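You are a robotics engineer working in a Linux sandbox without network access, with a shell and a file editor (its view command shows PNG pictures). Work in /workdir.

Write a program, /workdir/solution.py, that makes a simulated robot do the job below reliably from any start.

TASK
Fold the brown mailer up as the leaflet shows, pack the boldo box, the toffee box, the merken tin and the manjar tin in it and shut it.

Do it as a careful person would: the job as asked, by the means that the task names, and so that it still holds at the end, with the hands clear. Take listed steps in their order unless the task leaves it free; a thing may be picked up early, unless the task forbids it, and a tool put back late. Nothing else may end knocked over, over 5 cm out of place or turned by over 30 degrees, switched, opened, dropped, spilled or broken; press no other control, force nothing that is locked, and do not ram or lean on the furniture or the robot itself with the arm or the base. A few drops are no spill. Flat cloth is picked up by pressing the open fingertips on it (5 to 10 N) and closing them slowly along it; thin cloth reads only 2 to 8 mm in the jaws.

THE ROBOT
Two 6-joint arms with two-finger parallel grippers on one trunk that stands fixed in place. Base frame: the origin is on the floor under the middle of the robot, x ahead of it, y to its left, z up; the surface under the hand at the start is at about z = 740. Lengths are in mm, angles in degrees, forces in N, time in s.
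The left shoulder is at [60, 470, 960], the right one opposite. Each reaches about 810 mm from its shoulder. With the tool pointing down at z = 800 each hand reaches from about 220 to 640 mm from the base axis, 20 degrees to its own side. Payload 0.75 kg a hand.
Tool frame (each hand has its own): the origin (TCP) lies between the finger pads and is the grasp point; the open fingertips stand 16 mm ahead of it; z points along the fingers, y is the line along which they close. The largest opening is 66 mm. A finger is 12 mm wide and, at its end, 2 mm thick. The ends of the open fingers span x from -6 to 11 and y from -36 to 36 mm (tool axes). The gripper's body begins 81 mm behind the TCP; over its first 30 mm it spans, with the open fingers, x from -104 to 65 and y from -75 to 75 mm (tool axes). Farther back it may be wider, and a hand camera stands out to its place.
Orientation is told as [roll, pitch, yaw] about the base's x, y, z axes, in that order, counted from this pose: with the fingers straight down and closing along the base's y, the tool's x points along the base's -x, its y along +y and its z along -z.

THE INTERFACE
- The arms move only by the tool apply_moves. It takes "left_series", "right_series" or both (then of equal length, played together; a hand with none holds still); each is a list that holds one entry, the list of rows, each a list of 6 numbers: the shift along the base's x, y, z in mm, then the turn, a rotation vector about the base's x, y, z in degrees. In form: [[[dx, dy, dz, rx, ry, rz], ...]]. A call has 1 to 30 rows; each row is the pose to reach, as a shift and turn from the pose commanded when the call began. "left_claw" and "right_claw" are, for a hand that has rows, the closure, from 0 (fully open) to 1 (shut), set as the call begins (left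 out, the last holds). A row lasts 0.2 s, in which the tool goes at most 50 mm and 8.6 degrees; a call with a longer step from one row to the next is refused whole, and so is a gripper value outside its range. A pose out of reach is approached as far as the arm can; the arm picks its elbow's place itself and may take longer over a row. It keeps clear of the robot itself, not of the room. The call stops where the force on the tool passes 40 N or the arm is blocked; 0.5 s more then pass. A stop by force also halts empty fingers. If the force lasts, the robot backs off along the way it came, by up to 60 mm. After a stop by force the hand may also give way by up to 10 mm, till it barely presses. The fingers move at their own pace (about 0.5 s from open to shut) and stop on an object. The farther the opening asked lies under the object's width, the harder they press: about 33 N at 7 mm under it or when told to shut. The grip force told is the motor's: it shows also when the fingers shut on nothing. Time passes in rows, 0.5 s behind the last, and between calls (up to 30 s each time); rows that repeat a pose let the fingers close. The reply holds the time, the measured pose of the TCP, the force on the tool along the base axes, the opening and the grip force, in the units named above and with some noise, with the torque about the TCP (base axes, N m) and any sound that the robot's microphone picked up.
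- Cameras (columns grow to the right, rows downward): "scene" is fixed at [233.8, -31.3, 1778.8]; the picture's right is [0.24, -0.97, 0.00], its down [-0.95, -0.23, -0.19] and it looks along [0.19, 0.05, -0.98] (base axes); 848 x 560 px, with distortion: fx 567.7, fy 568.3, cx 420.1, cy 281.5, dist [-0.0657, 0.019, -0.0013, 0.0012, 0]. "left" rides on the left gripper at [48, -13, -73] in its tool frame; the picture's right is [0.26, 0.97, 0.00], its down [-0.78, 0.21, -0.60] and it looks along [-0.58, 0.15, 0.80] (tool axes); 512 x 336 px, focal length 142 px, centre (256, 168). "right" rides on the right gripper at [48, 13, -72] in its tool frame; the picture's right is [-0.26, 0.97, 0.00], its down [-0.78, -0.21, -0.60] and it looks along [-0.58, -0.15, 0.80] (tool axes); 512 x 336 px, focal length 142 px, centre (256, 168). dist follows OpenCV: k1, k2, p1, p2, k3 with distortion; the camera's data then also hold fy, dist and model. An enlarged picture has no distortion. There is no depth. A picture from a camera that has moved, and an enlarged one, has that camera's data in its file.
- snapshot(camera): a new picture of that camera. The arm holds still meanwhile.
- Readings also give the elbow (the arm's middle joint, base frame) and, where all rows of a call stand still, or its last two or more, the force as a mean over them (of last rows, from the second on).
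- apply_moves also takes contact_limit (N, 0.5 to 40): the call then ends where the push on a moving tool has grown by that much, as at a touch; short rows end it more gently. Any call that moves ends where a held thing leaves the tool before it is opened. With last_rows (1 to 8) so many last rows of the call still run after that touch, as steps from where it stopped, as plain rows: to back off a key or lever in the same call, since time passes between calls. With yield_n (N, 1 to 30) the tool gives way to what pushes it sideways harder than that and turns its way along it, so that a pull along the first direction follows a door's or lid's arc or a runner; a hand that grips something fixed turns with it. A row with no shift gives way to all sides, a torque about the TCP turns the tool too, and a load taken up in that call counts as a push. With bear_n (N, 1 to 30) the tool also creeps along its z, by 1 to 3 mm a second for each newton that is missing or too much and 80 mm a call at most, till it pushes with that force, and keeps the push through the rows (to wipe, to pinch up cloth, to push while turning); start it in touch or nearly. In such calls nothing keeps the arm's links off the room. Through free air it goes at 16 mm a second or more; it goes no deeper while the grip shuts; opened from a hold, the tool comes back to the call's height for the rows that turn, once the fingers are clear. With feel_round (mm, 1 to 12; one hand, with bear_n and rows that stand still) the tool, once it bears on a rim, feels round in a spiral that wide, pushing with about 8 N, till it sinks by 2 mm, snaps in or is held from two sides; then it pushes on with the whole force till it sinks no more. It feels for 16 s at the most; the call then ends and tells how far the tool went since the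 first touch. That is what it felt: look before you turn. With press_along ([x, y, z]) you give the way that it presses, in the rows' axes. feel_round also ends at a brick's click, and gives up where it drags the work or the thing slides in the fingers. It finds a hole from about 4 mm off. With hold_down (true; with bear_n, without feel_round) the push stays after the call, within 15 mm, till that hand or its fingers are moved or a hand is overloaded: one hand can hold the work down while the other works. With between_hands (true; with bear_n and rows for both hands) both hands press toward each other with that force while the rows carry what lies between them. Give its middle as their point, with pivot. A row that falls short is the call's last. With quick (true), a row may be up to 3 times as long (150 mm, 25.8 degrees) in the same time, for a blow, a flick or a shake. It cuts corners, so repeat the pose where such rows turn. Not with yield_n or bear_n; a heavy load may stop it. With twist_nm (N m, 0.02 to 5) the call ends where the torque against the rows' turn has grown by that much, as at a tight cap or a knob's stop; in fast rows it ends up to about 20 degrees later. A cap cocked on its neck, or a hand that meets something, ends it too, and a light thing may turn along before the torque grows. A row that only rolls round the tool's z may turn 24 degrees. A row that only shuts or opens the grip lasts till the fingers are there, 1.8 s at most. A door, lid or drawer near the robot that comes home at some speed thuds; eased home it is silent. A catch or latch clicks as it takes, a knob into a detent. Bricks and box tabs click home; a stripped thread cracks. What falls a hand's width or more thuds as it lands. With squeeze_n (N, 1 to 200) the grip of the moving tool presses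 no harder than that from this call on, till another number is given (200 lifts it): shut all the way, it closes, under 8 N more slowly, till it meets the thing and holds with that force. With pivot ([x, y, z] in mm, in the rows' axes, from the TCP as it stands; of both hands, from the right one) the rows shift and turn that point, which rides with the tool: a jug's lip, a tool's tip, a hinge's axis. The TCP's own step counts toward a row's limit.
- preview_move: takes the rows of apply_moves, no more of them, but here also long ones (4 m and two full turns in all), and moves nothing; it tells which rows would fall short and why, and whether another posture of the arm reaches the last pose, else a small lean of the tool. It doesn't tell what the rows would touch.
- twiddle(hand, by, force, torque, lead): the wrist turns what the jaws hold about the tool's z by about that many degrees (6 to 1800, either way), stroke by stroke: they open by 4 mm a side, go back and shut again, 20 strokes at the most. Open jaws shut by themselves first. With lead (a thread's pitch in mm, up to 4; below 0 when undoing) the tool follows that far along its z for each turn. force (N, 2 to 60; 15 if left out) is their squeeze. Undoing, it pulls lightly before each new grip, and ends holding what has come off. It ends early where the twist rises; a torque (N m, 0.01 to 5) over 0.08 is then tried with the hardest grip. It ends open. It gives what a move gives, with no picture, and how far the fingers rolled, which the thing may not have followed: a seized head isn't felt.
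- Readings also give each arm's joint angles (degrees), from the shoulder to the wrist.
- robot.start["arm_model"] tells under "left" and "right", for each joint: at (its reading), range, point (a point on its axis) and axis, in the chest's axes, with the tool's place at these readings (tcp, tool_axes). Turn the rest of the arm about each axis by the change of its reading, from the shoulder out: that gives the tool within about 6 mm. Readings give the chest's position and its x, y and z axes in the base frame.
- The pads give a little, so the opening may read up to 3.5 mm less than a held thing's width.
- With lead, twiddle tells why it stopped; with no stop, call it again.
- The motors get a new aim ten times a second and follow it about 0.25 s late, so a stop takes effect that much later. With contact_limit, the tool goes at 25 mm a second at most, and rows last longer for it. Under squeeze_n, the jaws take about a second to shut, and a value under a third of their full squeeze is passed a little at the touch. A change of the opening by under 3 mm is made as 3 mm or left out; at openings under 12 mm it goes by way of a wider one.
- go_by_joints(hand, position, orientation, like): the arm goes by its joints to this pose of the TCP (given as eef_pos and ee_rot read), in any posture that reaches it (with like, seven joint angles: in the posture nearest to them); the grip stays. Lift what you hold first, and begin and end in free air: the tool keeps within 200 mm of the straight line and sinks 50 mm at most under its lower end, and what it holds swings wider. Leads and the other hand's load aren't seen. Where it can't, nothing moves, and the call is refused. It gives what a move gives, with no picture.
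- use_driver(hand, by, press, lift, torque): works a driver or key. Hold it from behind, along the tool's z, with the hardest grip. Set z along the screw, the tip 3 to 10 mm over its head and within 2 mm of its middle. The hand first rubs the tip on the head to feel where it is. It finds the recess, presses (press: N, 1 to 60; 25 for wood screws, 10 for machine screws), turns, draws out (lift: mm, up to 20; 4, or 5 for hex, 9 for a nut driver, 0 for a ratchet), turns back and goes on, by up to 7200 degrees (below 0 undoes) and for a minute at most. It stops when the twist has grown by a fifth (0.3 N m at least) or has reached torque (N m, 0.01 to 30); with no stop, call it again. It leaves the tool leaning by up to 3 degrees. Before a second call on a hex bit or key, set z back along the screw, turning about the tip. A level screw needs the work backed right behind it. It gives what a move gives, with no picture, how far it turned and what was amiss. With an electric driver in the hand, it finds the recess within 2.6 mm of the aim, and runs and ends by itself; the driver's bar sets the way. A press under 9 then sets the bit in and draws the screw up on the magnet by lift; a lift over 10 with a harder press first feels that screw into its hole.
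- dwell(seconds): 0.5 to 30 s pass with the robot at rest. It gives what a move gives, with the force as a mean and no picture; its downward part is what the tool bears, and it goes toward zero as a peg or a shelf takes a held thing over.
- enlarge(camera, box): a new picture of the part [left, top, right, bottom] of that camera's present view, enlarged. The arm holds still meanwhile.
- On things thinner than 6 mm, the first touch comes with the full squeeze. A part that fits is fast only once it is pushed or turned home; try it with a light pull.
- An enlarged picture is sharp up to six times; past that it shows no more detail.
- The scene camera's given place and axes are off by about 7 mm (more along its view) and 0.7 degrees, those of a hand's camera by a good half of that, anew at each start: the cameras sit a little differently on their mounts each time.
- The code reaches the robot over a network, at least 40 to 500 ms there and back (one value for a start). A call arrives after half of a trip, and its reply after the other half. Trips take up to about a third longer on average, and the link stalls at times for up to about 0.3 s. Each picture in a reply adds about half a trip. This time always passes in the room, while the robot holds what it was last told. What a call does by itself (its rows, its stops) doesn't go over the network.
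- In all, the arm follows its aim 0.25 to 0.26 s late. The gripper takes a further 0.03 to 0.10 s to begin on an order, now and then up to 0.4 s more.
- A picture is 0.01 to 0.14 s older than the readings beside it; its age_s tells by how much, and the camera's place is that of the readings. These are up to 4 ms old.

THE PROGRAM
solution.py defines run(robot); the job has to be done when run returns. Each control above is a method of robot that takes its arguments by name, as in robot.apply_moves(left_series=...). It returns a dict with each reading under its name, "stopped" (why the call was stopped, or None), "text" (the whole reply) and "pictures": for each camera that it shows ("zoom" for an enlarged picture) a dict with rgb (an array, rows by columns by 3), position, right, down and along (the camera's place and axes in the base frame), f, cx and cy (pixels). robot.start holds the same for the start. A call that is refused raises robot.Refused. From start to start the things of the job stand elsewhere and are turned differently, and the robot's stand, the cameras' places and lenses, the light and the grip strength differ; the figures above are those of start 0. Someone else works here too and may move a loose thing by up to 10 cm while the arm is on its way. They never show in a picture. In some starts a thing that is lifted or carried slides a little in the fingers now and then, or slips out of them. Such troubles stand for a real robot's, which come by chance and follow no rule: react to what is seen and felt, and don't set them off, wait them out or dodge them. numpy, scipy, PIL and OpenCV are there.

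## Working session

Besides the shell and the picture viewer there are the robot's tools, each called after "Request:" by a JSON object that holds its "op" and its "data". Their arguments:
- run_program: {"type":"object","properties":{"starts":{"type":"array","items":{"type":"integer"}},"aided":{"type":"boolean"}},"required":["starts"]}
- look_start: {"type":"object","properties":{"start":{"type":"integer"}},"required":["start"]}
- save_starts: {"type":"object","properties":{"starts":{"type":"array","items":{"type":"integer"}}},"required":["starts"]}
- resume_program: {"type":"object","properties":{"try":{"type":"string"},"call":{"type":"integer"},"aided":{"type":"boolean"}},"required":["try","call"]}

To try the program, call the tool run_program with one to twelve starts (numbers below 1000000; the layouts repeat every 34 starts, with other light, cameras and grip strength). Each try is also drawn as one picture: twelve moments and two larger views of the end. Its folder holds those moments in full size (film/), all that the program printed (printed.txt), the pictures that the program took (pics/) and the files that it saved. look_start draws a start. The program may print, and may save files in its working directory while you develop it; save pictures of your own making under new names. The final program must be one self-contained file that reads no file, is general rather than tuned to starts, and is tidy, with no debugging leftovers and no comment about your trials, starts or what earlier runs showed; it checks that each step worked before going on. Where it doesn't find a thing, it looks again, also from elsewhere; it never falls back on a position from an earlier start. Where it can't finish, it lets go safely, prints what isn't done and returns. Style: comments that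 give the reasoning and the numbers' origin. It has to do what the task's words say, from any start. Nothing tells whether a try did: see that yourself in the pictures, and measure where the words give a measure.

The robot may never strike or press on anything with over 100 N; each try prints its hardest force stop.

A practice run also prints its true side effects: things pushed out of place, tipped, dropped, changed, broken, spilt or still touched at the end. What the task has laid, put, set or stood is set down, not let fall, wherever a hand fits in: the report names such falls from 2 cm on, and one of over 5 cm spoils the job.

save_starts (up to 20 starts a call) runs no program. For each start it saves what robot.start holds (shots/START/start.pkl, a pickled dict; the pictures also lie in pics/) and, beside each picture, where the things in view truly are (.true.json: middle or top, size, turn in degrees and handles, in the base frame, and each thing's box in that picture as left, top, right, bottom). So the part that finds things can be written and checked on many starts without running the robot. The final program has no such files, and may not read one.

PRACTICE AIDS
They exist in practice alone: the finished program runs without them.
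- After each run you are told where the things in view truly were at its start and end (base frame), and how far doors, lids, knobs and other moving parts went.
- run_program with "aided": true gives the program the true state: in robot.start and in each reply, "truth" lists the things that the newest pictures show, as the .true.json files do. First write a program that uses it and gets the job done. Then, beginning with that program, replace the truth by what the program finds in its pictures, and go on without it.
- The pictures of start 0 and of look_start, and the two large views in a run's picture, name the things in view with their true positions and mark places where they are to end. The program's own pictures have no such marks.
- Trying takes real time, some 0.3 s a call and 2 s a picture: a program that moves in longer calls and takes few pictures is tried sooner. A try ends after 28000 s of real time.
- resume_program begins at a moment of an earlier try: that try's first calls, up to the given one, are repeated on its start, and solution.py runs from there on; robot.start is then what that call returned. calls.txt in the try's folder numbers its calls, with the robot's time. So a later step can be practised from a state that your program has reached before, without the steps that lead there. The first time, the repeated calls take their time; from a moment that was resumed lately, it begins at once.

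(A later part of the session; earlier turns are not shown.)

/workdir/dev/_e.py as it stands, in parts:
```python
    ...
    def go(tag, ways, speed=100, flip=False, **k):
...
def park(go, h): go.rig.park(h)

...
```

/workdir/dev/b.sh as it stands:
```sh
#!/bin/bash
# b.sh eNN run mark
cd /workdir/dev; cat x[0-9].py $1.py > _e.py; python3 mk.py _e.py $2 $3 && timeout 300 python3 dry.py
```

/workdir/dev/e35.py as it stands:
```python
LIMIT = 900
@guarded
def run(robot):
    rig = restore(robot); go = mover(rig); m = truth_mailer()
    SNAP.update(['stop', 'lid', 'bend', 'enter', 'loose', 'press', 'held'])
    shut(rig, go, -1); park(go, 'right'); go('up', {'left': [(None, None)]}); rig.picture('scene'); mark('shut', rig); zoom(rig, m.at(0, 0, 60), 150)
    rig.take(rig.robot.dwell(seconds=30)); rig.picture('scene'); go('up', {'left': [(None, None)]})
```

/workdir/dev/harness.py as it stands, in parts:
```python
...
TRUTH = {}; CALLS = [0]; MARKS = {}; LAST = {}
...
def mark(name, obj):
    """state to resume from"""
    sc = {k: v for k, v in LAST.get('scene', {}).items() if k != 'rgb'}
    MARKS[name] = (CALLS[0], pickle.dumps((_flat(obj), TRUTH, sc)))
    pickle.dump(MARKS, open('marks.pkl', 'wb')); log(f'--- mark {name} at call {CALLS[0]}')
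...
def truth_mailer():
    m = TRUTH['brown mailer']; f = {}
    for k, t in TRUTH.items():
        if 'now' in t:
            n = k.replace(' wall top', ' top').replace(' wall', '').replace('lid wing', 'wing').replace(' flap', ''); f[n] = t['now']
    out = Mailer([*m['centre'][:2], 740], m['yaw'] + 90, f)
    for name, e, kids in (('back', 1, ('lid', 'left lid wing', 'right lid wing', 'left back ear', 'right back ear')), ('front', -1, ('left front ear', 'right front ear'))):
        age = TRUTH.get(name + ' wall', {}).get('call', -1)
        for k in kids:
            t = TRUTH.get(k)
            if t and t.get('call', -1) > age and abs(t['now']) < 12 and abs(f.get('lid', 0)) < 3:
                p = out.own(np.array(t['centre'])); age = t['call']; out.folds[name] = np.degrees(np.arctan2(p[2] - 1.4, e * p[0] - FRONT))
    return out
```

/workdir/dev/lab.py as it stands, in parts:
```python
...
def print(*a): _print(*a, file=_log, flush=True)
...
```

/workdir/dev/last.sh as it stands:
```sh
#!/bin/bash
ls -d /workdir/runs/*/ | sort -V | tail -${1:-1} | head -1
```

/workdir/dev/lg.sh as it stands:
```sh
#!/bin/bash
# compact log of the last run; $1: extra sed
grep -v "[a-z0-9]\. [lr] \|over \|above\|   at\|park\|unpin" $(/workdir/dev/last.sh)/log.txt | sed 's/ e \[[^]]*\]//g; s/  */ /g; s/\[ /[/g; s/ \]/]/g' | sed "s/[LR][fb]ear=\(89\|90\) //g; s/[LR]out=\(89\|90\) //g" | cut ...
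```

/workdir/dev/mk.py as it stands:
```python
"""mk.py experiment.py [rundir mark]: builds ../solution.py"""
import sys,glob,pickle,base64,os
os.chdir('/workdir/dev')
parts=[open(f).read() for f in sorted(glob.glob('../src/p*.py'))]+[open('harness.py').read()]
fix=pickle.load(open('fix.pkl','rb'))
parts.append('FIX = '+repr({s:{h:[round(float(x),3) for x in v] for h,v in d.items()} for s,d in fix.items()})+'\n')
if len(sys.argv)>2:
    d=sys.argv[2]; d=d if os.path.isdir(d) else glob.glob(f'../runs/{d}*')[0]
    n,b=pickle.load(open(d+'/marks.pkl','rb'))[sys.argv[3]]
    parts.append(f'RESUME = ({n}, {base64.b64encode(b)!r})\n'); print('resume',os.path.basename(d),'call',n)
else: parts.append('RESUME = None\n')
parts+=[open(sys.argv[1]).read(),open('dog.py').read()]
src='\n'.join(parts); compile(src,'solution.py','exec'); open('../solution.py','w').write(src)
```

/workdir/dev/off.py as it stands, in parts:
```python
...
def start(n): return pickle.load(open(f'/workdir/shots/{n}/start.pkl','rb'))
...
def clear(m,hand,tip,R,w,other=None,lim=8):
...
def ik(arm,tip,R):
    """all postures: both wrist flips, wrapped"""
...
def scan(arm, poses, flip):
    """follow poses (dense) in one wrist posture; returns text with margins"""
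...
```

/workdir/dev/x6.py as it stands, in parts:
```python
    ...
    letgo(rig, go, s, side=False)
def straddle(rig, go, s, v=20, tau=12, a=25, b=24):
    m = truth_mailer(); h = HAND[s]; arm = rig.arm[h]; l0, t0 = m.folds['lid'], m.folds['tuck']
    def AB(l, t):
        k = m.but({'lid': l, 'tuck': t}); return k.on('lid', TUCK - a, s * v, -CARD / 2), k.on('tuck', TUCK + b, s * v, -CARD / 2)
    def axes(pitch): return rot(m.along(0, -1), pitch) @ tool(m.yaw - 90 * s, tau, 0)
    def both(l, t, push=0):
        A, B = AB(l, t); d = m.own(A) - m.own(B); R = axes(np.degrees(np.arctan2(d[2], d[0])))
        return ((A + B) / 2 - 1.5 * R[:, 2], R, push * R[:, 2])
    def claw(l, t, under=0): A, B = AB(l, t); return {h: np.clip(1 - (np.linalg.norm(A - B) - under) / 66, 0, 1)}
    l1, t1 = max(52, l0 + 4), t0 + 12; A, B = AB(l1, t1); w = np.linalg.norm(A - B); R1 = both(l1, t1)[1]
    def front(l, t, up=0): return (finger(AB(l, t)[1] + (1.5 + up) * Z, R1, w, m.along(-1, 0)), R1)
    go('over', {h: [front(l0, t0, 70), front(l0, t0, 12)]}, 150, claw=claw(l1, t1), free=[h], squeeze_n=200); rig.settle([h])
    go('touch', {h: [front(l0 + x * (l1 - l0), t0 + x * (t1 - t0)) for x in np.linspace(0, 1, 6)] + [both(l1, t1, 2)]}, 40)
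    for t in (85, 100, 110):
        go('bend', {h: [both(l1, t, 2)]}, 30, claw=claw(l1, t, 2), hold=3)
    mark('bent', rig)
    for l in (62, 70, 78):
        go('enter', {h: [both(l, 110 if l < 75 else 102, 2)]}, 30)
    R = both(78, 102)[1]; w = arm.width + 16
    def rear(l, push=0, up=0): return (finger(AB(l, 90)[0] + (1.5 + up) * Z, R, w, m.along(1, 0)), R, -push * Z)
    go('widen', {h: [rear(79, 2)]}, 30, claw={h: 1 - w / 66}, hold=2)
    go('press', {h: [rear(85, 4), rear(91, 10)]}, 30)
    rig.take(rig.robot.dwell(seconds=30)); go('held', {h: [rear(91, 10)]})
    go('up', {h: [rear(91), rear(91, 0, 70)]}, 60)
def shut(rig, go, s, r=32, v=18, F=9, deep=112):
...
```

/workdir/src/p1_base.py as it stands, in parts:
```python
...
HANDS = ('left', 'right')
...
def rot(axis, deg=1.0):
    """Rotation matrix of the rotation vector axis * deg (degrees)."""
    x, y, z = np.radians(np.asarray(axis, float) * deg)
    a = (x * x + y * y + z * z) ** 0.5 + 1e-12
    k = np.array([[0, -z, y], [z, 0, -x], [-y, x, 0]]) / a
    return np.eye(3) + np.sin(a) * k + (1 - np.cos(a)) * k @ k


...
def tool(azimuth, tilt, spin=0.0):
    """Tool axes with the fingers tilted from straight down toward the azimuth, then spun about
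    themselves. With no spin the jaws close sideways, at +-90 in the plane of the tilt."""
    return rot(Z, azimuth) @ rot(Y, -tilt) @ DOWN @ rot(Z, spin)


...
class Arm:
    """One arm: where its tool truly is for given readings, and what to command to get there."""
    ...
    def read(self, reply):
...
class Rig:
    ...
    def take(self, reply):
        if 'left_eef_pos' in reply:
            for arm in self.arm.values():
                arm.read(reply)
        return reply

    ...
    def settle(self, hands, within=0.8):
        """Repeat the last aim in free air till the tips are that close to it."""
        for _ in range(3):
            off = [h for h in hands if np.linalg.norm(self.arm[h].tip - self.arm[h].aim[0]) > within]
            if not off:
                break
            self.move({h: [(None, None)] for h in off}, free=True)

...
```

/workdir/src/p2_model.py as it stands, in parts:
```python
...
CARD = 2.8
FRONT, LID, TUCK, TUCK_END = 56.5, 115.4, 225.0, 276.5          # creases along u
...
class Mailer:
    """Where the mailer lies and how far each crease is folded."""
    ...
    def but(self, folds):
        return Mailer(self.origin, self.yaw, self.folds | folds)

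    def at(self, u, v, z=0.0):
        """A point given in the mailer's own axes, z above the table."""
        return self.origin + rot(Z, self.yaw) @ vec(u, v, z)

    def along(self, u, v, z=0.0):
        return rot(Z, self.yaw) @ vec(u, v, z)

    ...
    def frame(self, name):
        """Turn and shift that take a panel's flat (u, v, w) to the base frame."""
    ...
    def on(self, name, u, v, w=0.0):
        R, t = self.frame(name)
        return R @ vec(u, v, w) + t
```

```bash
cd /workdir/dev; cat > _t.py <<'E'
exec(open('off.py').read())
S=start(23); a=Arm('left',S); b=Arm('right',S); s=-1
def pose(m,l,t,v=25):
    k = m.but({'lid': l, 'tuck': t}); n = -k.frame('tuck')[0][:, 2]; x = (l + t - 75) / 100
    R = tool(m.yaw, np.interp(x, (0, 1), (20,42)), 0)
    return (k.on('tuck', TUCK + 32, v, -CARD / 2) + n * (7 * abs(n @ R[:, 0])), R)
for X0,Y0 in ((410,0),(385,0)):
 m=Mailer((X0,Y0,740),0,{'back':90,'front':90,'left wing':88,'right wing':88}|{f'{h} {k}':90 for h in HANDS for k in ('outer','top','inner','front ear','back ear')})
 for tilt,ln,spin in ((30,8,0),(30,8,180),(30,0,90),(30,0,-90),(30,8,90),(30,8,-90),(45,8,0),(45,8,180),(45,15,180)):
    R=rot(Y,ln)@tool(-90,tilt,spin); z=46
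    d=np.linspace(0,60,121)[:,None,None]; x=np.linspace(-1,1,41)[None,:,None]; y=np.linspace(-1,1,41)[None,None,:]
    P=np.stack(np.broadcast_arrays(x*(7+d*23/60),y*(2+d*25/58),-d),-1).reshape(-1,3)@R.T+(0,0,z); P=P[P[:,2]<61]; c=P[P[:,0].argmin()]
    tip=m.at(FRONT+1.4-c[0],0,z); k=m.but({'lid':48,'tuck':61})
    print(X0,tilt,ln,spin,'contact',c,[q for q in ik(a,tip,R) if q[4]>0],clear(k,'left',tip,R,0,('right',*pose(m,48,61),60),lim=12), '|', clear(m.but({'lid':70}),'left',tip,R,0,('right',*pose(m,70,105),60),lim=-9))
E
timeout 600 python3 _t.py
```

```text
410 30 8 0 contact [-10.6  26.4  60.6] [array([ 39,  59,  47,  32,  62, -61])] fing+/back 10, fing-/back 0, fing-/lid 0, rail/lid 7, hands 53 | hands 67
410 30 8 180 contact [-10.6  26.4  60.6] [array([ 39,  97, -28,  28,  95, 137]), array([ 39,  59,  49,  32,  61, 118])] fing+/back 0, fing+/lid 0, fing-/back 10, rail/lid 3, hands 53 | hands 65
410 30 0 90 contact [-16.4  23.1  60.9] [array([  41,   54,   57,   29,   51, -155])] fing+/back 3, fing+/lid 3, fing-/back 0, fing-/lid 0, d405/lid 3, d405/tuck -4, hands 21 | hands 40
410 30 0 -90 contact [-16.4  23.1  60.9] [array([40, 55, 55, 29, 52, 25])] fing+/back 0, fing+/lid 0, fing-/back 3, fing-/lid 3, cube/lid 12, hands 61 | hands 76
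410 30 8 90 contact [-13.3  20.5  61. ] [array([  39,   96,  -27,   28,   95, -133]), array([  39,   59,   48,   32,   62, -152])] fing+/back 3, fing+/lid 3, fing-/back 1, fing-/lid 1, d405/lid 9, d405/tuck 9, hands 33 | hands 46
410 30 8 -90 contact [-13.3  20.5  61. ] [array([ 39,  95, -25,  28,  94,  47]), array([39, 60, 45, 32, 63, 29])] fing+/back 1, fing+/lid 1, fing-/back 3, fing-/lid 3, hands 70 | hands 86
410 45 8 0 contact [-17.1  43.6  60.8] [array([ 36,  56,  60,  53,  52, -82])] fing-/back 0, fing-/lid 0, rail/lid -5, rail/left wing 5, cube/back 6, cube/lid 6, cube/left back ear 7, cube/left outer 3, cube/left top 3, cube/left inner 7, cube/left wing 6, hands 60 | hands 66
410 45 8 180 contact [-17.1  43.6  60.8] [array([35, 56, 61, 54, 52, 97])] fing+/back 0, fing+/lid 0, rail/lid -9, rail/left wing 0, hands 59 | hands 66
410 45 15 180 contact [-14.1  40.2  60.9] [array([ 34,  59,  55,  54,  59, 103])] fing+/back 1, fing+/lid 1, rail/lid -1, rail/left wing 4, hands 65 | hands 71
385 30 8 0 contact [-10.6  26.4  60.6] [array([ 41,  54,  57,  33,  57, -63])] fing+/back 10, fing-/back 0, fing-/lid 0, rail/lid 7, hands 53 | hands 67
385 30 8 180 contact [-10.6  26.4  60.6] [array([ 41,  54,  59,  34,  56, 116])] fing+/back 0, fing+/lid 0, fing-/back 10, rail/lid 3, hands 53 | hands 65
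385 30 0 90 contact [-16.4  23.1  60.9] [array([  42,   50,   65,   31,   47, -156])] fing+/back 3, fing+/lid 3, fing-/back 0, fing-/lid 0, d405/lid 3, d405/tuck -4, hands 21 | hands 40
385 30 0 -90 contact [-16.4  23.1  60.9] [array([42, 51, 64, 30, 47, 24])] fing+/back 0, fing+/lid 0, fing-/back 3, fing-/lid 3, cube/lid 12, hands 61 | hands 76
385 30 8 90 contact [-13.3  20.5  61. ] [array([  41,   54,   58,   33,   57, -153])] fing+/back 3, fing+/lid 3, fing-/back 1, fing-/lid 1, d405/lid 9, d405/tuck 9, hands 33 | hands 46
385 30 8 -90 contact [-13.3  20.5  61. ] [array([40, 55, 56, 33, 58, 27])] fing+/back 1, fing+/lid 1, fing-/back 3, fing-/lid 3, hands 70 | hands 86
385 45 8 0 contact [-17.1  43.6  60.8] [array([ 37,  52,  69,  57,  48, -85])] fing-/back 0, fing-/lid 0, rail/lid -5, rail/left wing 5, cube/back 6, cube/lid 6, cube/left back ear 7, cube/left outer 3, cube/left top 3, cube/left inner 7, cube/left wing 6, hands 60 | hands 66
385 45 8 180 contact [-17.1  43.6  60.8] [array([37, 52, 70, 57, 48, 93])] fing+/back 0, fing+/lid 0, rail/lid -9, rail/left wing 0, hands 59 | hands 66
385 45 15 180 contact [-14.1  40.2  60.9] [array([ 36,  55,  65,  56,  55, 100])] fing+/back 1, fing+/lid 1, rail/lid -1, rail/left wing 4, hands 65 | hands 71
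```

```bash
cd /workdir/dev; python3 - <<'E'
s=open('x6.py').read(); s=s[:s.index('def straddle')]
s+='''def shut(rig, go, r=32, v=5, F=9, deep=112):
    m = truth_mailer(); h, o = 'right', 'left'; arm, stop = rig.arm[h], rig.arm[o]; l0, t0 = m.folds['lid'], m.folds['tuck']; back = m.along(1, 0)
    def pose(l, t, f=0, off=0):
        k = m.but({'lid': l, 'tuck': t}); n = -k.frame('tuck')[0][:, 2]
        R = tool(m.yaw, np.interp(l + t, (75, 175), (20, 42)), 0)
        return (k.on('tuck', TUCK + r, v, -CARD / 2) + n * (7 * abs(n @ R[:, 0]) + off), R, -f * n)
    go('over', {h: [pose(l0, t0, 0, 70), pose(l0, t0, 0, 10)]}, 150, claw={h: 1 - 56 / 66}, free=[h], squeeze_n=200); rig.settle([h])
    go('lid', {h: [pose(l0 + x * (48 - l0), t0 + x * 10, 3 * x) for x in np.linspace(0, 1, 5)]}, 40)
    Rs = rot(m.along(0, 1), 5) @ tool(m.yaw - 90, 30, -90); S = m.at(FRONT + 1.4 + 14, -10, 46)
    go('over', {o: [(S + m.along(20, 100, 110), Rs), (S + 12 * back, Rs)]}, 150, claw={o: 1}, free=[o], squeeze_n=200); rig.settle([o])
    go('stop', {o: [(S, Rs)]}, 30)
    def both(steps):
        way = [pose(*k) for k in steps]
        return {h: way, o: [(S, Rs, -max(0, p[2] @ back) * back) for p in way]}
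    go('bend', both([(49, t0 + 20, 4), (50, 85, 6)]), 30)
    go('bend', both([(51, 100, F), (53, deep, F)]), 30)
    mark('bent', rig)
    go('enter', both([(62, deep - 2, F)]), 30)
    go('enter', both([(70, deep - 7, F)]), 30)
    go('loose', {h: [(arm.tip, None), (arm.tip - 20 * back + 10 * Z, None)], o: [(stop.tip, None), (stop.tip + 8 * back, None)]}, 30)
    go('away', {o: [(S + m.along(20, 100, 110), None)]}, 100); park(go, o)
    m = truth_mailer(); R = tool(m.yaw, 10, 0)
    def top(l, f=0, up=0): return (m.but({'lid': l}).on('lid', TUCK - 16, 0, -CARD / 2) + (2 + up) * Z, R, -f * Z)
    go('up', {h: [(arm.aim[0] + 50 * Z, None), top(65, 0, 20)]}, 80)
    go('press', {h: [top(70), top(80, 5), top(90, 8), top(90, 15)]}, 30)
    rig.take(rig.robot.dwell(seconds=30)); go('held', {h: [top(90, 15)]})
    go('up', {h: [top(90), top(90, 0, 70)]}, 60)
'''
open('x6.py','w').write(s)
E
sed -i 's/shut(rig, go, -1)/shut(rig, go)/' e35.py;  WATCH=back,outer,top,front ./b.sh e35 081 tuck
```

```text
resume 081_start23 call 551
[587] up l [-103.   272.6  233.8] e [0. 0. 0.] F [0 0 0] w0 | [409.   1.] -1.0 0 f=90 b=91 lid=23 tuck=51 Lfear=90 Lbear=90 Lout=90 Ltop=84 Lin=95 Lwi

['up', 'up', 'up']
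560 stop l {'fing+/back': 1, 'fing-/back': 3}
562 bend l {'fing+/back': 1, 'fing-/back': 3}
564 bend l {'fing+/back': 1, 'fing-/back': 3}
566 enter l {'fing+/back': 1, 'fing-/back': 3}
568 enter l {'fing+/back': 1, 'fing-/back': 3}
568 enter r {'fing+/front': 3, 'fing-/front': 3}
570 loose l {'fing+/back': 1, 'fing-/back': 3}
570 loose r {'fing+/front': 3, 'fing-/front': 3}
```

Request:
{"op": "resume_program", "data": {"try": "081_start23", "call": 551, "aided": true}}

```text
start 23: the program ran to its end; ended at 1378 s after 42 calls; force stops 0; side effects: none; picture: runs/082_start23/film.png
truly, at the start (base frame, mm): brown mailer middle [358.0, -11.0, 741.0], turned -96.0 degrees; boldo box middle [606.0, 305.0, 755.0], turned 84.0 degrees; brown mailer inside top [362.0, -12.0, 743.0], turned -96.0 degrees; toffee box middle [384.0, 352.0, 751.0], turned 166.0 degrees; merken tin middle [440.0, -312.0, 755.0], turned -35.0 degrees; manjar tin middle [524.0, -247.0, 755.0], turned -176.0 degrees; brown mailer left inner wall middle [379.0, 186.0, 741.0], turned to 0.0 degrees (shut 90.0, open 0.0); brown mailer right outer wall middle [343.0, -143.0, 741.0], turned to -0.0 degrees (shut 90.0, open 0.0); brown mailer left wall top middle [376.0, 154.0, 741.0], turned to 0.0 degrees (shut 90.0, open 0.0); brown mailer right wall top middle [340.0, -176.0, 741.0], turned to 0.0 degrees (shut 90.0, open 0.0); brown mailer right front ear middle [260.0, -126.0, 741.0], turned to -0.0 degrees (shut 90.0, open 0.0); brown mailer left outer wall middle [372.0, 121.0, 741.0], turned to -0.0 degrees (shut 90.0, open 0.0); brown mailer right inner wall middle [336.0, -208.0, 741.0], turned to 0.0 degrees (shut 90.0, open 0.0); brown mailer right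 back ear middle [428.0, -145.0, 741.0], turned to 0.0 degrees (shut 90.0, open 0.0); brown mailer left front ear middle [287.0, 122.0, 741.0], turned to -0.0 degrees (shut 90.0, open 0.0); brown mailer left back ear middle [455.0, 104.0, 741.0], turned to 0.0 degrees (shut 90.0, open 0.0)
truly, at the end (base frame, mm): brown mailer middle [416.0, -26.0, 741.0], turned -84.0 degrees; boldo box middle [409.0, 25.0, 758.0], turned 7.0 degrees; brown mailer inside top [420.0, -25.0, 743.0], turned -84.0 degrees; toffee box middle [402.0, -21.0, 754.0], turned 14.0 degrees; merken tin middle [391.0, -80.0, 758.0], turned -4.0 degrees; manjar tin middle [446.0, -66.0, 758.0], turned 156.0 degrees; brown mailer left lid wing middle [426.0, 69.0, 847.0], turned to 87.4 degrees (shut 90.0, open 0.0); brown mailer left wall top middle [406.0, 74.0, 801.0], turned to 84.7 degrees (shut 90.0, open 0.0); brown mailer left front ear middle [374.0, 71.0, 770.0], turned to 89.5 degrees (shut 90.0, open 0.0); brown mailer left outer wall middle [406.0, 77.0, 771.0], turned to 89.5 degrees (shut 90.0, open 0.0); brown mailer left inner wall middle [406.0, 70.0, 772.0], turned to 94.6 degrees (shut 90.0, open 0.0); brown mailer tuck flap middle [413.0, -26.0, 909.0], turned to 61.3 degrees (shut 90.0, open 0.0); brown mailer right lid wing middle [444.0, -115.0, 847.0], turned to 90.4 degrees (shut 90.0, open 0.0); brown mailer right wall top middle [425.0, -125.0, 801.0], turned to 81.5 degrees (shut 90.0, open 0.0); brown mailer right front ear middle [394.0, -128.0, 770.0], turned to 89.5 degrees (shut 90.0, open 0.0); brown mailer lid middle [456.0, -22.0, 853.0], turned to 19.2 degrees (shut 90.0, open 0.0)
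truly, parts that move: brown mailer left inner wall turns from 90 (shut) to 0 (open) degrees: 0 at the start, 0 to 95.5 on the way, 94.6 at the end; brown mailer right outer wall turns from 90 (shut) to 0 (open) degrees: -0 at the start, -0 to 89.6 on the way, 89.6 at the end; brown mailer left wall top turns from 90 (shut) to 0 (open) degrees: 0 at the start, 0 to 84.7 on the way, 84.7 at the end; brown mailer right wall top turns from 90 (shut) to 0 (open) degrees: 0 at the start, 0 to 81.5 on the way, 81.5 at the end; brown mailer right front ear turns from 90 (shut) to 0 (open) degrees: -0 at the start, -0 to 89.5 on the way, 89.5 at the end; brown mailer left outer wall turns from 90 (shut) to 0 (open) degrees: -0 at the start, -0 to 89.6 on the way, 89.5 at the end; brown mailer right inner wall turns from 90 (shut) to 0 (open) degrees: 0 at the start, 0 to 98.7 on the way, 97.7 at the end; brown mailer right back ear turns from 90 (shut) to 0 (open) degrees: 0 at the start, 0 to 89.5 on the way, 89.5 at the end
```

```bash
cd /workdir; dev/lg.sh | tail -75
```

```text
[559] lid r [-56.1 1.8 125.2] F [3 8 3] w56 | [408. 0.] -1.0 0 f=90 b=91 lid=42 tuck=72 Ltop=84 Lin=95 Lwing=88 Rtop=81 Rin=98 Rwing=91
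[567] stop l [68.5 -8.9 45.6] F [22 -18 -7] w0 | [408. 0.] -1.0 0 f=90 b=91 lid=43 tuck=72 Ltop=84 Lin=95 Lwing=88 Rtop=81 Rin=98 Rwing=91
[569] bend r [-48.7 1.8 109.4] F [-2 2 8] w56 l [65.5 -9.6 44.] F [8 -3 4] w0 | [408. 0.] -1.0 0 f=90 b=91 lid=44 tuck=99 Ltop=84 Lin=95 Lwing=88 Rtop=81 Rin=98 Rwing=91
[571] bend r [-24.5 -0.8 94.6] F [-3 1 4] w56 l [66. -9.9 42.7] F [-4 8 5] w0 | [400. -4.] -2.0 0 f=90 b=91 lid=27 tuck=121 Ltop=84 Lin=95 Lwing=88 Rtop=81 Rin=98 Rwing=91
--- mark bent at call 571
[573] enter r [-21.5 -1.6 82.5] F [-1 2 4] w56 l [66.4 -10.4 42.6] F [-6 8 5] w0 | [397. -5.] -2.0 0 f=90 b=91 lid=27 tuck=116 Ltop=84 Lin=95 Lwing=88 Rtop=81 Rin=98 Rwing=91
[575] enter r [-20.6 -1.6 67.2] F [0 4 2] w56 l [66.8 -10.9 41.8] F [-12 14 5] w0 | [393. -6.] -2.0 0 f=90 b=91 lid=27 tuck=92 Ltop=84 Lin=95 Lwing=88 Rtop=81 Rin=98 Rwing=91
[577] loose r [-39.1 -2.8 78.6] F [5 14 -8] w56 l [74.3 -10.1 41.9] F [-19 15 3] w0 | [392. -6.] -2.0 0 f=90 b=91 lid=25 tuck=67 Ltop=84 Lin=95 Lwing=88 Rtop=81 Rin=98 Rwing=91
[578] away l [105.8 100.8 153.6] F [18 -12 -2] w0 | [392. -6.] -2.0 0 f=90 b=91 lid=24 tuck=67 Ltop=84 Lin=95 Lwing=88 Rtop=81 Rin=98 Rwing=91
[580] up r [-38.6 1. 124.1] F [-9 -16 -1] w56 | [401. -7.] -2.0 0 f=90 b=89 lid=16 tuck=70 Ltop=84 Lin=95 Lwing=88 Rtop=81 Rin=98 Rwing=91
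[582] press r [-48.6 -4. 52.4] F [-5 -10 7] w56 | [402. -7.] -2.0 0 f=88 b=89 lid=21 tuck=77 Ltop=85 Lin=95 Lwing=88 Rtop=81 Rin=98 Rwing=91
[585] held r [-48.5 -3.9 52.] F [1 -2 8] w56 | [402. -7.] -2.0 0 f=88 b=89 lid=22 tuck=77 Ltop=85 Lin=95 Lwing=88 Rtop=81 Rin=98 Rwing=91
[586] up r [-48.2 -0.2 133.6] F [1 3 -7] w56 | [402. -7.] -2.0 0 f=89 b=89 lid=19 tuck=60 Ltop=85 Lin=95 Lwing=88 Rtop=81 Rin=98 Rwing=91
[588] up l [-72.3 311.1 233.4] F [1 0 -1] w0 | [416. -26.] 6.0 0 f=89 b=89 lid=19 tuck=61 Ltop=85 Lin=95 Lwing=87 Rtop=82 Rin=98 Rwing=90
--- mark shut at call 589
[593] up l [-72.3 311.4 234.] F [0 0 0] w0 | [416. -26.] 6.0 0 f=89 b=89 lid=19 tuck=61 Ltop=85 Lin=95 Lwing=87 Rtop=82 Rin=98 Rwing=90
```

```bash
cd /workdir/dev; python3 - <<'E'
s=open('x6.py').read(); s=s[:s.index('def shut')]
s+='''def shut(rig, go, r=33, v=-15, deep=110, a=62):
    m = truth_mailer(); h, o = 'right', 'left'; arm, stop = rig.arm[h], rig.arm[o]; l0, t0 = m.folds['lid'], m.folds['tuck']; back = m.along(1, 0)
    def pose(l, t, r=r, off=0):
        k = m.but({'lid': l, 'tuck': t}); n = -k.frame('tuck')[0][:, 2]
        R = tool(m.yaw, np.interp(l + t, (75, 175), (20, 42)), 0)
        return (k.on('tuck', TUCK + r, v, -CARD / 2) + n * (7 * abs(n @ R[:, 0]) + off), R)
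    Rs = tool(m.yaw - 90, 33, -90)
    def top(l, f=0, off=0):
        k = m.but({'lid': l}); n = -k.frame('lid')[0][:, 2]
        return (k.on('lid', LID + a, 40, -CARD / 2) + n * (7 * abs(n @ Rs[:, 0]) + 2 * abs(n @ Rs[:, 1]) + off), Rs, -f * n)
    go('over', {h: [pose(l0, t0, 10, 70), pose(l0, t0, 10, 10)]}, 150, claw={h: 1 - 40 / 66}, free=[h], squeeze_n=200); rig.settle([h])
    go('lid', {h: [pose(l0 + x * (52 - l0), t0 + x * 12, 10 + 4 * x) for x in np.linspace(0, 1, 5)]}, 40)
    go('over', {o: [(top(45)[0] + m.along(20, 110, 70), Rs), top(45, 0, 10)]}, 150, claw={o: 1}, free=[o], squeeze_n=200); rig.settle([o])
    go('stop', {o: [top(50), top(55, 3)]}, 30)
    go('off', {h: [pose(54, t0, 16, 8), pose(54, t0, r, 8)]}, 40)
    go('bend', {h: [pose(55, t) for t in np.linspace(t0, 85, 4)]}, 30)
    go('bend', {h: [pose(55, t) for t in np.linspace(85, deep, 4)]}, 30)
    mark('bent', rig)
    go('enter', {h: [pose(62, deep - 1)], o: [top(62, 3)]}, 30)
    go('enter', {h: [pose(69, deep - 3)], o: [top(69, 3)]}, 30)
    go('loose', {h: [(arm.tip - 20 * back + 10 * Z, None), (arm.tip - 30 * back + 60 * Z, None)]}, 30); park(go, h)
    go('press', {o: [top(80, 4)]}, 30)
    go('press', {o: [top(90, 8), top(90, 15)]}, 30)
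    rig.take(rig.robot.dwell(seconds=30)); go('held', {o: [top(90, 15)]})
    go('up', {o: [top(90), top(90, 0, 70)]}, 60)
'''
open('x6.py','w').write(s)
E
sed -i "s/park(go, 'right'); go/park(go, 'left'); go/; s/'stop', /'stop', 'off', /" e35.py;  WATCH=back,outer,top,front ./b.sh e35 081 tuck
```

```text
resume 081_start23 call 551
[589] up l [-17.  258.3 253.3] e [0. 0. 0.] F [0 0 0] w0 | [409.   1.] -1.0 0 f=90 b=91 lid=23 tuck=51 Lfear=90 Lbear=90 Lout=90 Ltop=84 Lin=95 Lwing=

['up', 'up', 'up']
559 over l {'hands': 22}
560 stop l {'hands': 19}
562 off r {'hands': 22}
568 enter l {'hands': 20}
568 enter r {'hands': 23}
570 enter l {'hands': 23}
570 enter r {'fing+/front': 4, 'fing-/front': 3}
```

```bash
cd /workdir/dev; sed -i "s/r=33, v=-15, deep=110/r=33, v=-30, deep=110/; s/LID + a, 40, -CARD/LID + a, 45, -CARD/; s/claw={h: 1 - 40 \/ 66}, free=\[h\], squeeze_n=200); rig.settle/claw={h: 1 - 30 \/ 66}, free=[h], squeeze_n=200); rig.settle/" x6.py;  WATCH=back,outer,top,front ./b.sh e35 081 tuck
```

```text
resume 081_start23 call 551
[589] up l [-16.7 257.6 253.9] e [0. 0. 0.] F [0 0 0] w0 | [409.   1.] -1.0 0 f=90 b=91 lid=23 tuck=51 Lfear=90 Lbear=90 Lout=90 Ltop=84 Lin=95 Lwing=

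['up', 'up', 'up']
570 enter r {'fing+/front': 3, 'fing-/front': 3}
```

Request:
{"op": "resume_program", "data": {"try": "081_start23", "call": 551, "aided": true}}

```text
start 23: the program ran to its end; ended at 1376 s after 44 calls; force stops 0; side effects: none; picture: runs/083_start23/film.png
truly, at the start (base frame, mm): brown mailer middle [358.0, -11.0, 741.0], turned -96.0 degrees; boldo box middle [606.0, 305.0, 755.0], turned 84.0 degrees; brown mailer inside top [362.0, -12.0, 743.0], turned -96.0 degrees; toffee box middle [384.0, 352.0, 751.0], turned 166.0 degrees; merken tin middle [440.0, -312.0, 755.0], turned -35.0 degrees; manjar tin middle [524.0, -247.0, 755.0], turned -176.0 degrees; brown mailer left inner wall middle [379.0, 186.0, 741.0], turned to 0.0 degrees (shut 90.0, open 0.0); brown mailer right outer wall middle [343.0, -143.0, 741.0], turned to -0.0 degrees (shut 90.0, open 0.0); brown mailer left wall top middle [376.0, 154.0, 741.0], turned to 0.0 degrees (shut 90.0, open 0.0); brown mailer right wall top middle [340.0, -176.0, 741.0], turned to 0.0 degrees (shut 90.0, open 0.0); brown mailer right front ear middle [260.0, -126.0, 741.0], turned to -0.0 degrees (shut 90.0, open 0.0); brown mailer left outer wall middle [372.0, 121.0, 741.0], turned to -0.0 degrees (shut 90.0, open 0.0); brown mailer right inner wall middle [336.0, -208.0, 741.0], turned to 0.0 degrees (shut 90.0, open 0.0); brown mailer right back ear middle [428.0, -145.0, 741.0], turned to 0.0 degrees (shut 90.0, open 0.0); brown mailer left front ear middle [287.0, 122.0, 741.0], turned to -0.0 degrees (shut 90.0, open 0.0); brown mailer left back ear middle [455.0, 104.0, 741.0], turned to 0.0 degrees (shut 90.0, open 0.0)
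truly, at the end (base frame, mm): brown mailer middle [417.0, 7.0, 741.0], turned -82.0 degrees; brown mailer left lid wing middle [401.0, 99.0, 814.0], turned to 88.0 degrees (shut 90.0, open 0.0); brown mailer left wall top middle [403.0, 107.0, 801.0], turned to 84.6 degrees (shut 90.0, open 0.0); brown mailer left outer wall middle [402.0, 110.0, 771.0], turned to 89.6 degrees (shut 90.0, open 0.0); brown mailer left inner wall middle [403.0, 103.0, 772.0], turned to 94.7 degrees (shut 90.0, open 0.0); brown mailer tuck flap middle [357.0, -1.0, 856.0], turned to 48.5 degrees (shut 90.0, open 0.0); brown mailer lid middle [427.0, 9.0, 832.0], turned to 54.2 degrees (shut 90.0, open 0.0); brown mailer back wall middle [472.0, 15.0, 771.0], turned to 91.3 degrees (shut 90.0, open 0.0); brown mailer front wall middle [361.0, 0.0, 771.0], turned to 91.0 degrees (shut 90.0, open 0.0); brown mailer right lid wing middle [426.0, -84.0, 814.0], turned to 90.6 degrees (shut 90.0, open 0.0); brown mailer right wall top middle [431.0, -92.0, 801.0], turned to 81.3 degrees (shut 90.0, open 0.0); brown mailer right inner wall middle [430.0, -88.0, 773.0], turned to 98.0 degrees (shut 90.0, open 0.0); brown mailer right outer wall middle [431.0, -95.0, 771.0], turned to 89.6 degrees (shut 90.0, open 0.0); brown mailer right front ear middle [400.0, -96.0, 769.0], turned to 89.5 degrees (shut 90.0, open 0.0)
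truly, parts that move: brown mailer left inner wall turns from 90 (shut) to 0 (open) degrees: 0 at the start, 0 to 94.9 on the way, 94.7 at the end; brown mailer right outer wall turns from 90 (shut) to 0 (open) degrees: -0 at the start, -0 to 89.6 on the way, 89.6 at the end; brown mailer left wall top turns from 90 (shut) to 0 (open) degrees: 0 at the start, 0 to 84.6 on the way, 84.6 at the end; brown mailer right wall top turns from 90 (shut) to 0 (open) degrees: 0 at the start, 0 to 81.3 on the way, 81.3 at the end; brown mailer right front ear turns from 90 (shut) to 0 (open) degrees: -0 at the start, -0 to 89.5 on the way, 89.5 at the end; brown mailer left outer wall turns from 90 (shut) to 0 (open) degrees: -0 at the start, -0 to 89.6 on the way, 89.6 at the end; brown mailer right inner wall turns from 90 (shut) to 0 (open) degrees: 0 at the start, 0 to 98.2 on the way, 98 at the end; brown mailer right back ear turns from 90 (shut) to 0 (open) degrees: 0 at the start, 0 to 0 on the way, 0 at the end
```

```bash
cd /workdir; dev/lg.sh | tail -75
```

```text
[559] lid r [-40.6 -32. 127.9] F [2 4 4] w30 | [407. 0.] -1.0 0 f=90 b=91 lid=48 tuck=66 Ltop=84 Lin=95 Lwing=88 Rtop=81 Rin=98 Rwing=91
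[567] stop l [9.4 45.7 99.1] F [7 -3 4] w0 | [407. 0.] -1.0 0 f=90 b=91 lid=50 tuck=62 Ltop=84 Lin=95 Lwing=88 Rtop=81 Rin=98 Rwing=91
[569] off r [-66.9 -30.5 125.1] F [6 16 -2] w30 | [407. 0.] -1.0 0 f=90 b=91 lid=48 tuck=60 Ltop=84 Lin=95 Lwing=88 Rtop=81 Rin=98 Rwing=91
[571] bend r [-59.3 -27.4 100.8] F [0 2 7] w30 | [407. 0.] -1.0 0 f=90 b=91 lid=57 tuck=75 Ltop=84 Lin=95 Lwing=88 Rtop=81 Rin=98 Rwing=91
[573] bend r [-51.8 -27.6 92.] F [-1 0 6] w30 | [407. 0.] -1.0 0 f=90 b=91 lid=61 tuck=76 Ltop=84 Lin=95 Lwing=88 Rtop=81 Rin=98 Rwing=91
--- mark bent at call 573
[575] enter r [-53.9 -28. 81.6] F [-1 3 6] w30 l [-0.2 43.5 90.6] F [2 -2 5] w0 | [407. 0.] -1.0 0 f=90 b=91 lid=66 tuck=76 Ltop=84 Lin=95 Lwing=88 Rtop=81 Rin=98 Rwing=91
[577] enter r [-56.3 -28.3 67.] F [-1 0 6] w30 l [-3.9 44.6 83.2] F [2 -2 5] w0 | [407. 0.] -1.0 0 f=90 b=91 lid=74 tuck=75 Ltop=84 Lin=95 Lwing=88 Rtop=81 Rin=98 Rwing=91
[579] loose r [-85.5 -28.5 128.4] F [1 1 -7] w30 | [407. 0.] -1.0 0 f=90 b=91 lid=72 tuck=60 Ltop=84 Lin=95 Lwing=88 Rtop=81 Rin=98 Rwing=91
[582] press l [-6.3 44.1 73.4] F [3 -2 5] w0 | [407. 0.] -1.0 0 f=90 b=91 lid=80 tuck=60 Ltop=84 Lin=95 Lwing=88 Rtop=81 Rin=98 Rwing=91
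[584] press l [-7. 44.1 64.1] F [-6 4 17] w0 | [407. 0.] -1.0 0 f=91 b=91 lid=86 tuck=47 Ltop=84 Lin=95 Lwing=88 Rtop=81 Rin=98 Rwing=91
[587] held l [-6.8 44. 63.6] F [-2 2 17] w0 | [407. 0.] -1.0 0 f=91 b=91 lid=87 tuck=40 Ltop=85 Lin=95 Lwing=88 Rtop=81 Rin=98 Rwing=91
[588] up l [-5.4 45. 131.4] F [1 -1 -8] w0 | [407. 0.] -1.0 0 f=91 b=91 lid=54 tuck=48 Ltop=85 Lin=95 Lwing=88 Rtop=81 Rin=98 Rwing=91
[590] up l [-12.4 256.6 252.8] F [10 -4 1] w0 | [407. 0.] -1.0 0 f=91 b=91 lid=54 tuck=48 Ltop=85 Lin=95 Lwing=88 Rtop=81 Rin=98 Rwing=91
--- mark shut at call 591
[595] up l [15.8 251. 253.5] F [2 -1 0] w0 | [417. 7.] 8.0 0 f=91 b=91 lid=54 tuck=48 Ltop=85 Lin=95 Lwing=88 Rtop=81 Rin=98 Rwing=91
```

```bash
cd /workdir; ls runs/083_start23/pics/*.png; python3 - <<'E'
import cv2,glob,numpy as np
fs=sorted(glob.glob('/workdir/runs/083_start23/pics/*scene.png'))[:9]
ims=[cv2.resize(cv2.imread(f)[200:360,360:600],None,fx=2,fy=2,interpolation=cv2.INTER_CUBIC) for f in fs]
ims=[(255*(i/255.)**0.7).astype('u1') for i in ims]
cv2.imwrite('/workdir/tmp/v.png',np.vstack([np.hstack(ims[i:i+3]) for i in (0,3,6)]))
E
grep "bend\|enter" runs/083_start23/log.txt | cut -c1-200; grep '!' runs/083_start23/log.txt
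```

```text
runs/083_start23/pics/619_scene.png
runs/083_start23/pics/627_scene.png
runs/083_start23/pics/635_scene.png
runs/083_start23/pics/637_scene.png
runs/083_start23/pics/639_scene.png
runs/083_start23/pics/641_scene.png
runs/083_start23/pics/643_scene.png
runs/083_start23/pics/645_scene.png
runs/083_start23/pics/647_scene.png
runs/083_start23/pics/650_scene.png
runs/083_start23/pics/652_scene.png
runs/083_start23/pics/655_scene.png
runs/083_start23/pics/659_scene.png
runs/083_start23/pics/660_zoom.png
runs/083_start23/pics/662_scene.png
[571] bend r [-59.3 -27.4 100.8] e [-1.   2.6  2.1] F [0 2 7] w30 | [407.   0.] -1.0 0 f=90 b=91 lid=57 tuck=75 Lfear=90 Lbear=90 Lout=90 Ltop=84 Lin=95 Lwing=88 Rfear=90 Rbear=90 Rout=90 Rtop=81 Rin=
[573] bend r [-51.8 -27.6  92. ] e [-3.5  2.5  0.5] F [-1  0  6] w30 | [407.   0.] -1.0 0 f=90 b=91 lid=61 tuck=76 Lfear=90 Lbear=90 Lout=90 Ltop=84 Lin=95 Lwing=88 Rfear=90 Rbear=90 Rout=90 Rtop=81 R
[575] enter r [-53.9 -28.   81.6] e [-1.6  2.   2.8] F [-1  3  6] w30 l [-0.2 43.5 90.6] e [-3.5 -1.4 -3.1] F [ 2 -2  5] w0 | [407.   0.] -1.0 0 f=90 b=91 lid=66 tuck=76 Lfear=90 Lbear=90 Lout=90 Ltop
[577] enter r [-56.3 -28.3  67. ] e [-1.1  1.7  1.3] F [-1  0  6] w30 l [-3.9 44.6 83.2] e [-3.2 -0.3 -3.2] F [ 2 -2  5] w0 | [407.   0.] -1.0 0 f=90 b=91 lid=74 tuck=75 Lfear=90 Lbear=90 Lout=90 Ltop
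```

View /workdir/tmp/v.png

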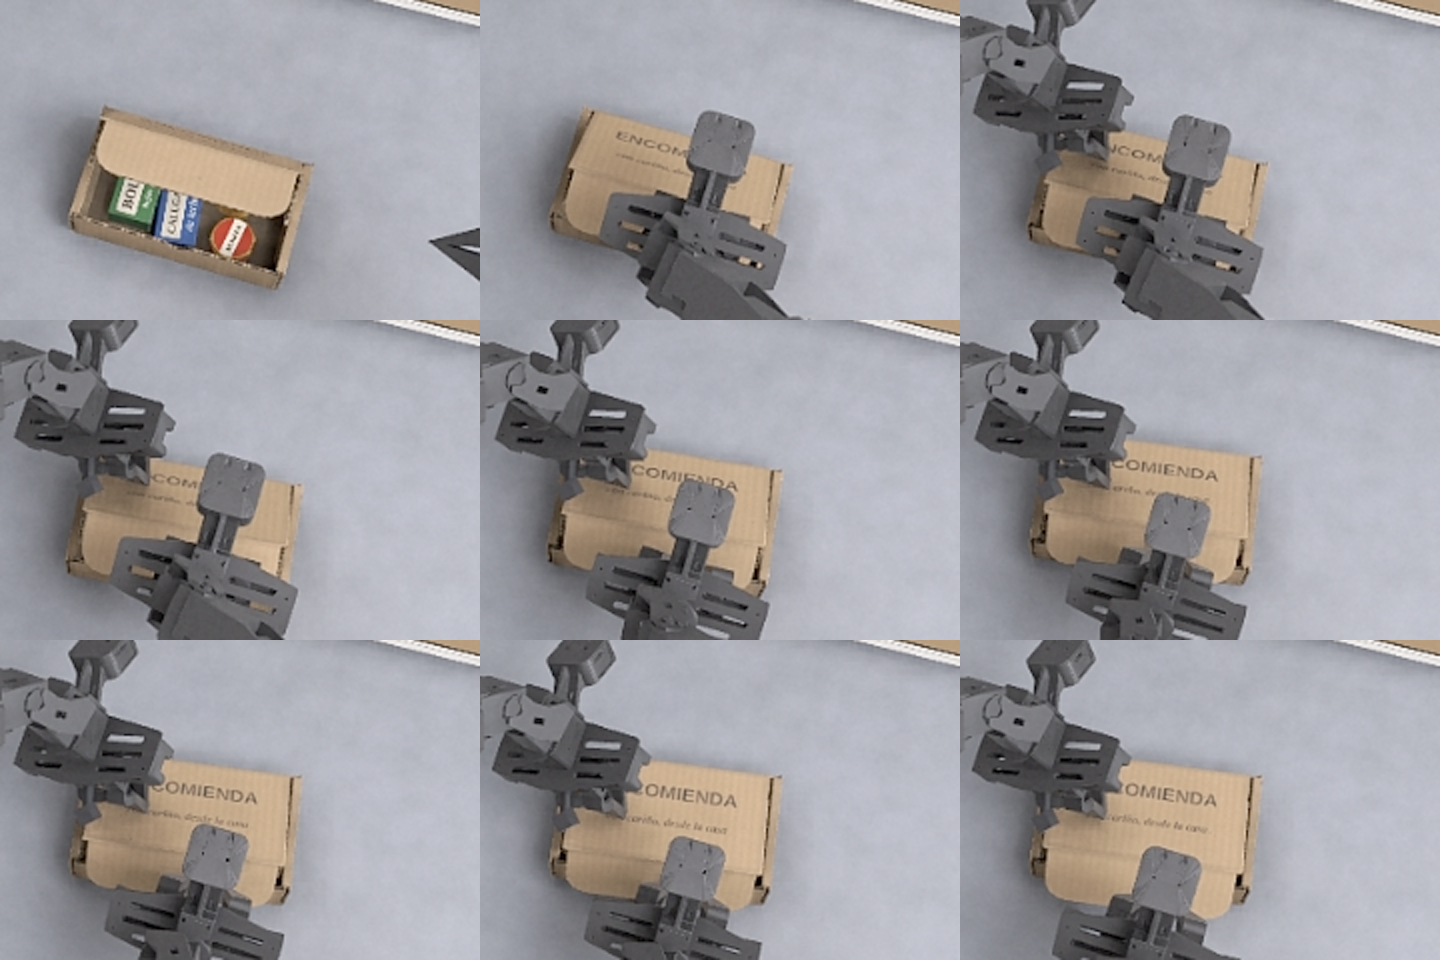

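```bash
cd /workdir/dev; python3 - <<'E'
s=open('harness.py').read()
s=s.replace("""    out = Mailer([*m['centre'][:2], 740], m['yaw'] + 90, f)
""","""    out = Mailer([*m['centre'][:2], 740], m['yaw'] + 90, f)
    l, r = TRUTH.get('left wall top'), TRUTH.get('right wall top')
    if l and r and l['now'] > 70 and r['now'] > 70:
        fresh = [(t['centre'][:2], p) for t, p in ((l, (0, 100.3)), (r, (0, -100.3)), (TRUTH['front wall'], (-56.5, 0)), (TRUTH['back wall'], (56.5, 0))) if t['call'] > m['call']]
        if len(fresh) > 1:
            a, b = [np.array([complex(*f[i]) for f in fresh]) for i in (0, 1)]; w = ((a - a.mean()) * (b - b.mean()).conj()).sum(); w /= abs(w); c = a.mean() - w * b.mean()
            out = Mailer([c.real, c.imag, 740], round(float(np.degrees(np.angle(w))), 1), f)
""")
open('harness.py','w').write(s)
E
cat > _t.py <<'E'
exec(open('off.py').read())
S=start(23); a=Arm('left',S); b=Arm('right',S)
def pose(m,l,t,r,az,tilt,spin,v):
    k = m.but({'lid': l, 'tuck': t}); n = -k.frame('tuck')[0][:, 2]; x = (l + t - 75) / 100
    R = tool(m.yaw+np.interp(x,(0,1),az), np.interp(x, (0, 1), tilt), spin)
    return (k.on('tuck', TUCK + r, v, -CARD / 2) + n * (7 * abs(n @ R[:, 0])+2*abs(n@R[:,1])), R)
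path=[(23,51,10),(35,55,12),(50,66,16),(55,58,45),(55,80,38),(55,100,33),(55,118,30),(69,110,32)]
m=Mailer((400,0,740),0,{'back':90,'front':90,'left wing':88,'right wing':88}|{f'{h} {k}':90 for h in HANDS for k in ('outer','top','inner','front ear','back ear')})
for az,tilt,spin,w,v in (((0,0),(30,48),0,50,-10),((20,20),(30,48),0,0,-5),((30,25),(35,52),0,0,-5),((90,60),(50,60),0,0,-5),((90,60),(50,60),90,0,-5),((90,60),(50,60),-90,0,-5)):
  P=[pose(m,*k,az,tilt,spin,v) for k in path]; print(az,tilt,spin,scan(b,P,False),[clear(m.but({'lid':k[0],'tuck':k[1]}),'right',*p,w,lim=-0.6) for k,p in zip(path,P)])
  for t1,ln,sp in ((33,0,-90),(45,5,-90),(40,10,-90),(40,10,0)):
    R=rot(Y,ln)@tool(-90,t1,sp); out=[]
    for i in (2,4,7):
        k=m.but({'lid':path[i][0],'tuck':path[i][1]}); n=-k.frame('lid')[0][:,2]; p=k.on('lid',LID+45,8,-1.4)+n*(7*abs(n@R[:,0])+2*abs(n@R[:,1]))
        out.append(clear(k,'left',p,R,0,('right',*P[i],w),lim=-0.6))
    print('     ',t1,ln,sp,out)
E
timeout 600 python3 _t.py
```

```text
(0, 0) (30, 48) 0 ok  margin 28(q2) |q5|>55 q3>65 ['', '', '', '', '', '', '', '']
      33 0 -90 ['hands 15', 'hands 38', 'hands 39']
      45 5 -90 ['hands 25', 'hands 47', 'hands 46']
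      40 10 -90 ['hands 31', 'hands 53', 'hands 53']
      40 10 0 ['hands 22', 'hands 45', 'hands 49']
(20, 20) (30, 48) 0 ok  margin 34(q2) |q5|>37 q3>74 ['', '', '', '', '', '', '', '']
      33 0 -90 ['hands 29', 'hands 51', 'hands 52']
      45 5 -90 ['hands 46', 'hands 64', 'hands 59']
      40 10 -90 ['hands 48', 'hands 70', 'hands 59']
      40 10 0 ['hands 39', 'hands 61', 'hands 54']
(30, 25) (35, 52) 0 ok  margin 35(q2) |q5|>31 q3>83 ['', '', '', '', '', '', '', '']
      33 0 -90 ['hands 36', 'hands 59', 'hands 58']
      45 5 -90 ['hands 53', 'hands 71', 'hands 59']
      40 10 -90 ['hands 54', 'hands 72', 'hands 59']
      40 10 0 ['hands 47', 'hands 71', 'hands 63']
(90, 60) (50, 60) 0 BAD margin -2(q6) |q5|>23 q3>89 ['', '', '', '', '', '', '', '']
      33 0 -90 ['hands 46', 'hands 66', 'hands 57']
      45 5 -90 ['hands 55', 'hands 73', 'hands 58']
      40 10 -90 ['hands 57', 'hands 74', 'hands 58']
      40 10 0 ['hands 59', 'hands 77', 'hands 64']
(90, 60) (50, 60) 90 BAD margin -0(q4) |q5|>23 q3>89 ['', '', '', '', '', '', '', '']
      33 0 -90 ['hands 45', 'hands 57', 'hands 60']
      45 5 -90 ['hands 53', 'hands 72', 'hands 60']
      40 10 -90 ['hands 55', 'hands 73', 'hands 60']
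      40 10 0 ['hands 57', 'hands 77', 'hands 66']
(90, 60) (50, 60) -90 BAD margin -4(q6) |q5|>23 q3>91 ['', '', '', '', '', '', '', '']
      33 0 -90 ['hands 45', 'hands 61', 'hands 60']
      45 5 -90 ['hands 53', 'hands 72', 'hands 60']
      40 10 -90 ['hands 55', 'hands 73', 'hands 60']
      40 10 0 ['hands 57', 'hands 77', 'hands 66']
```

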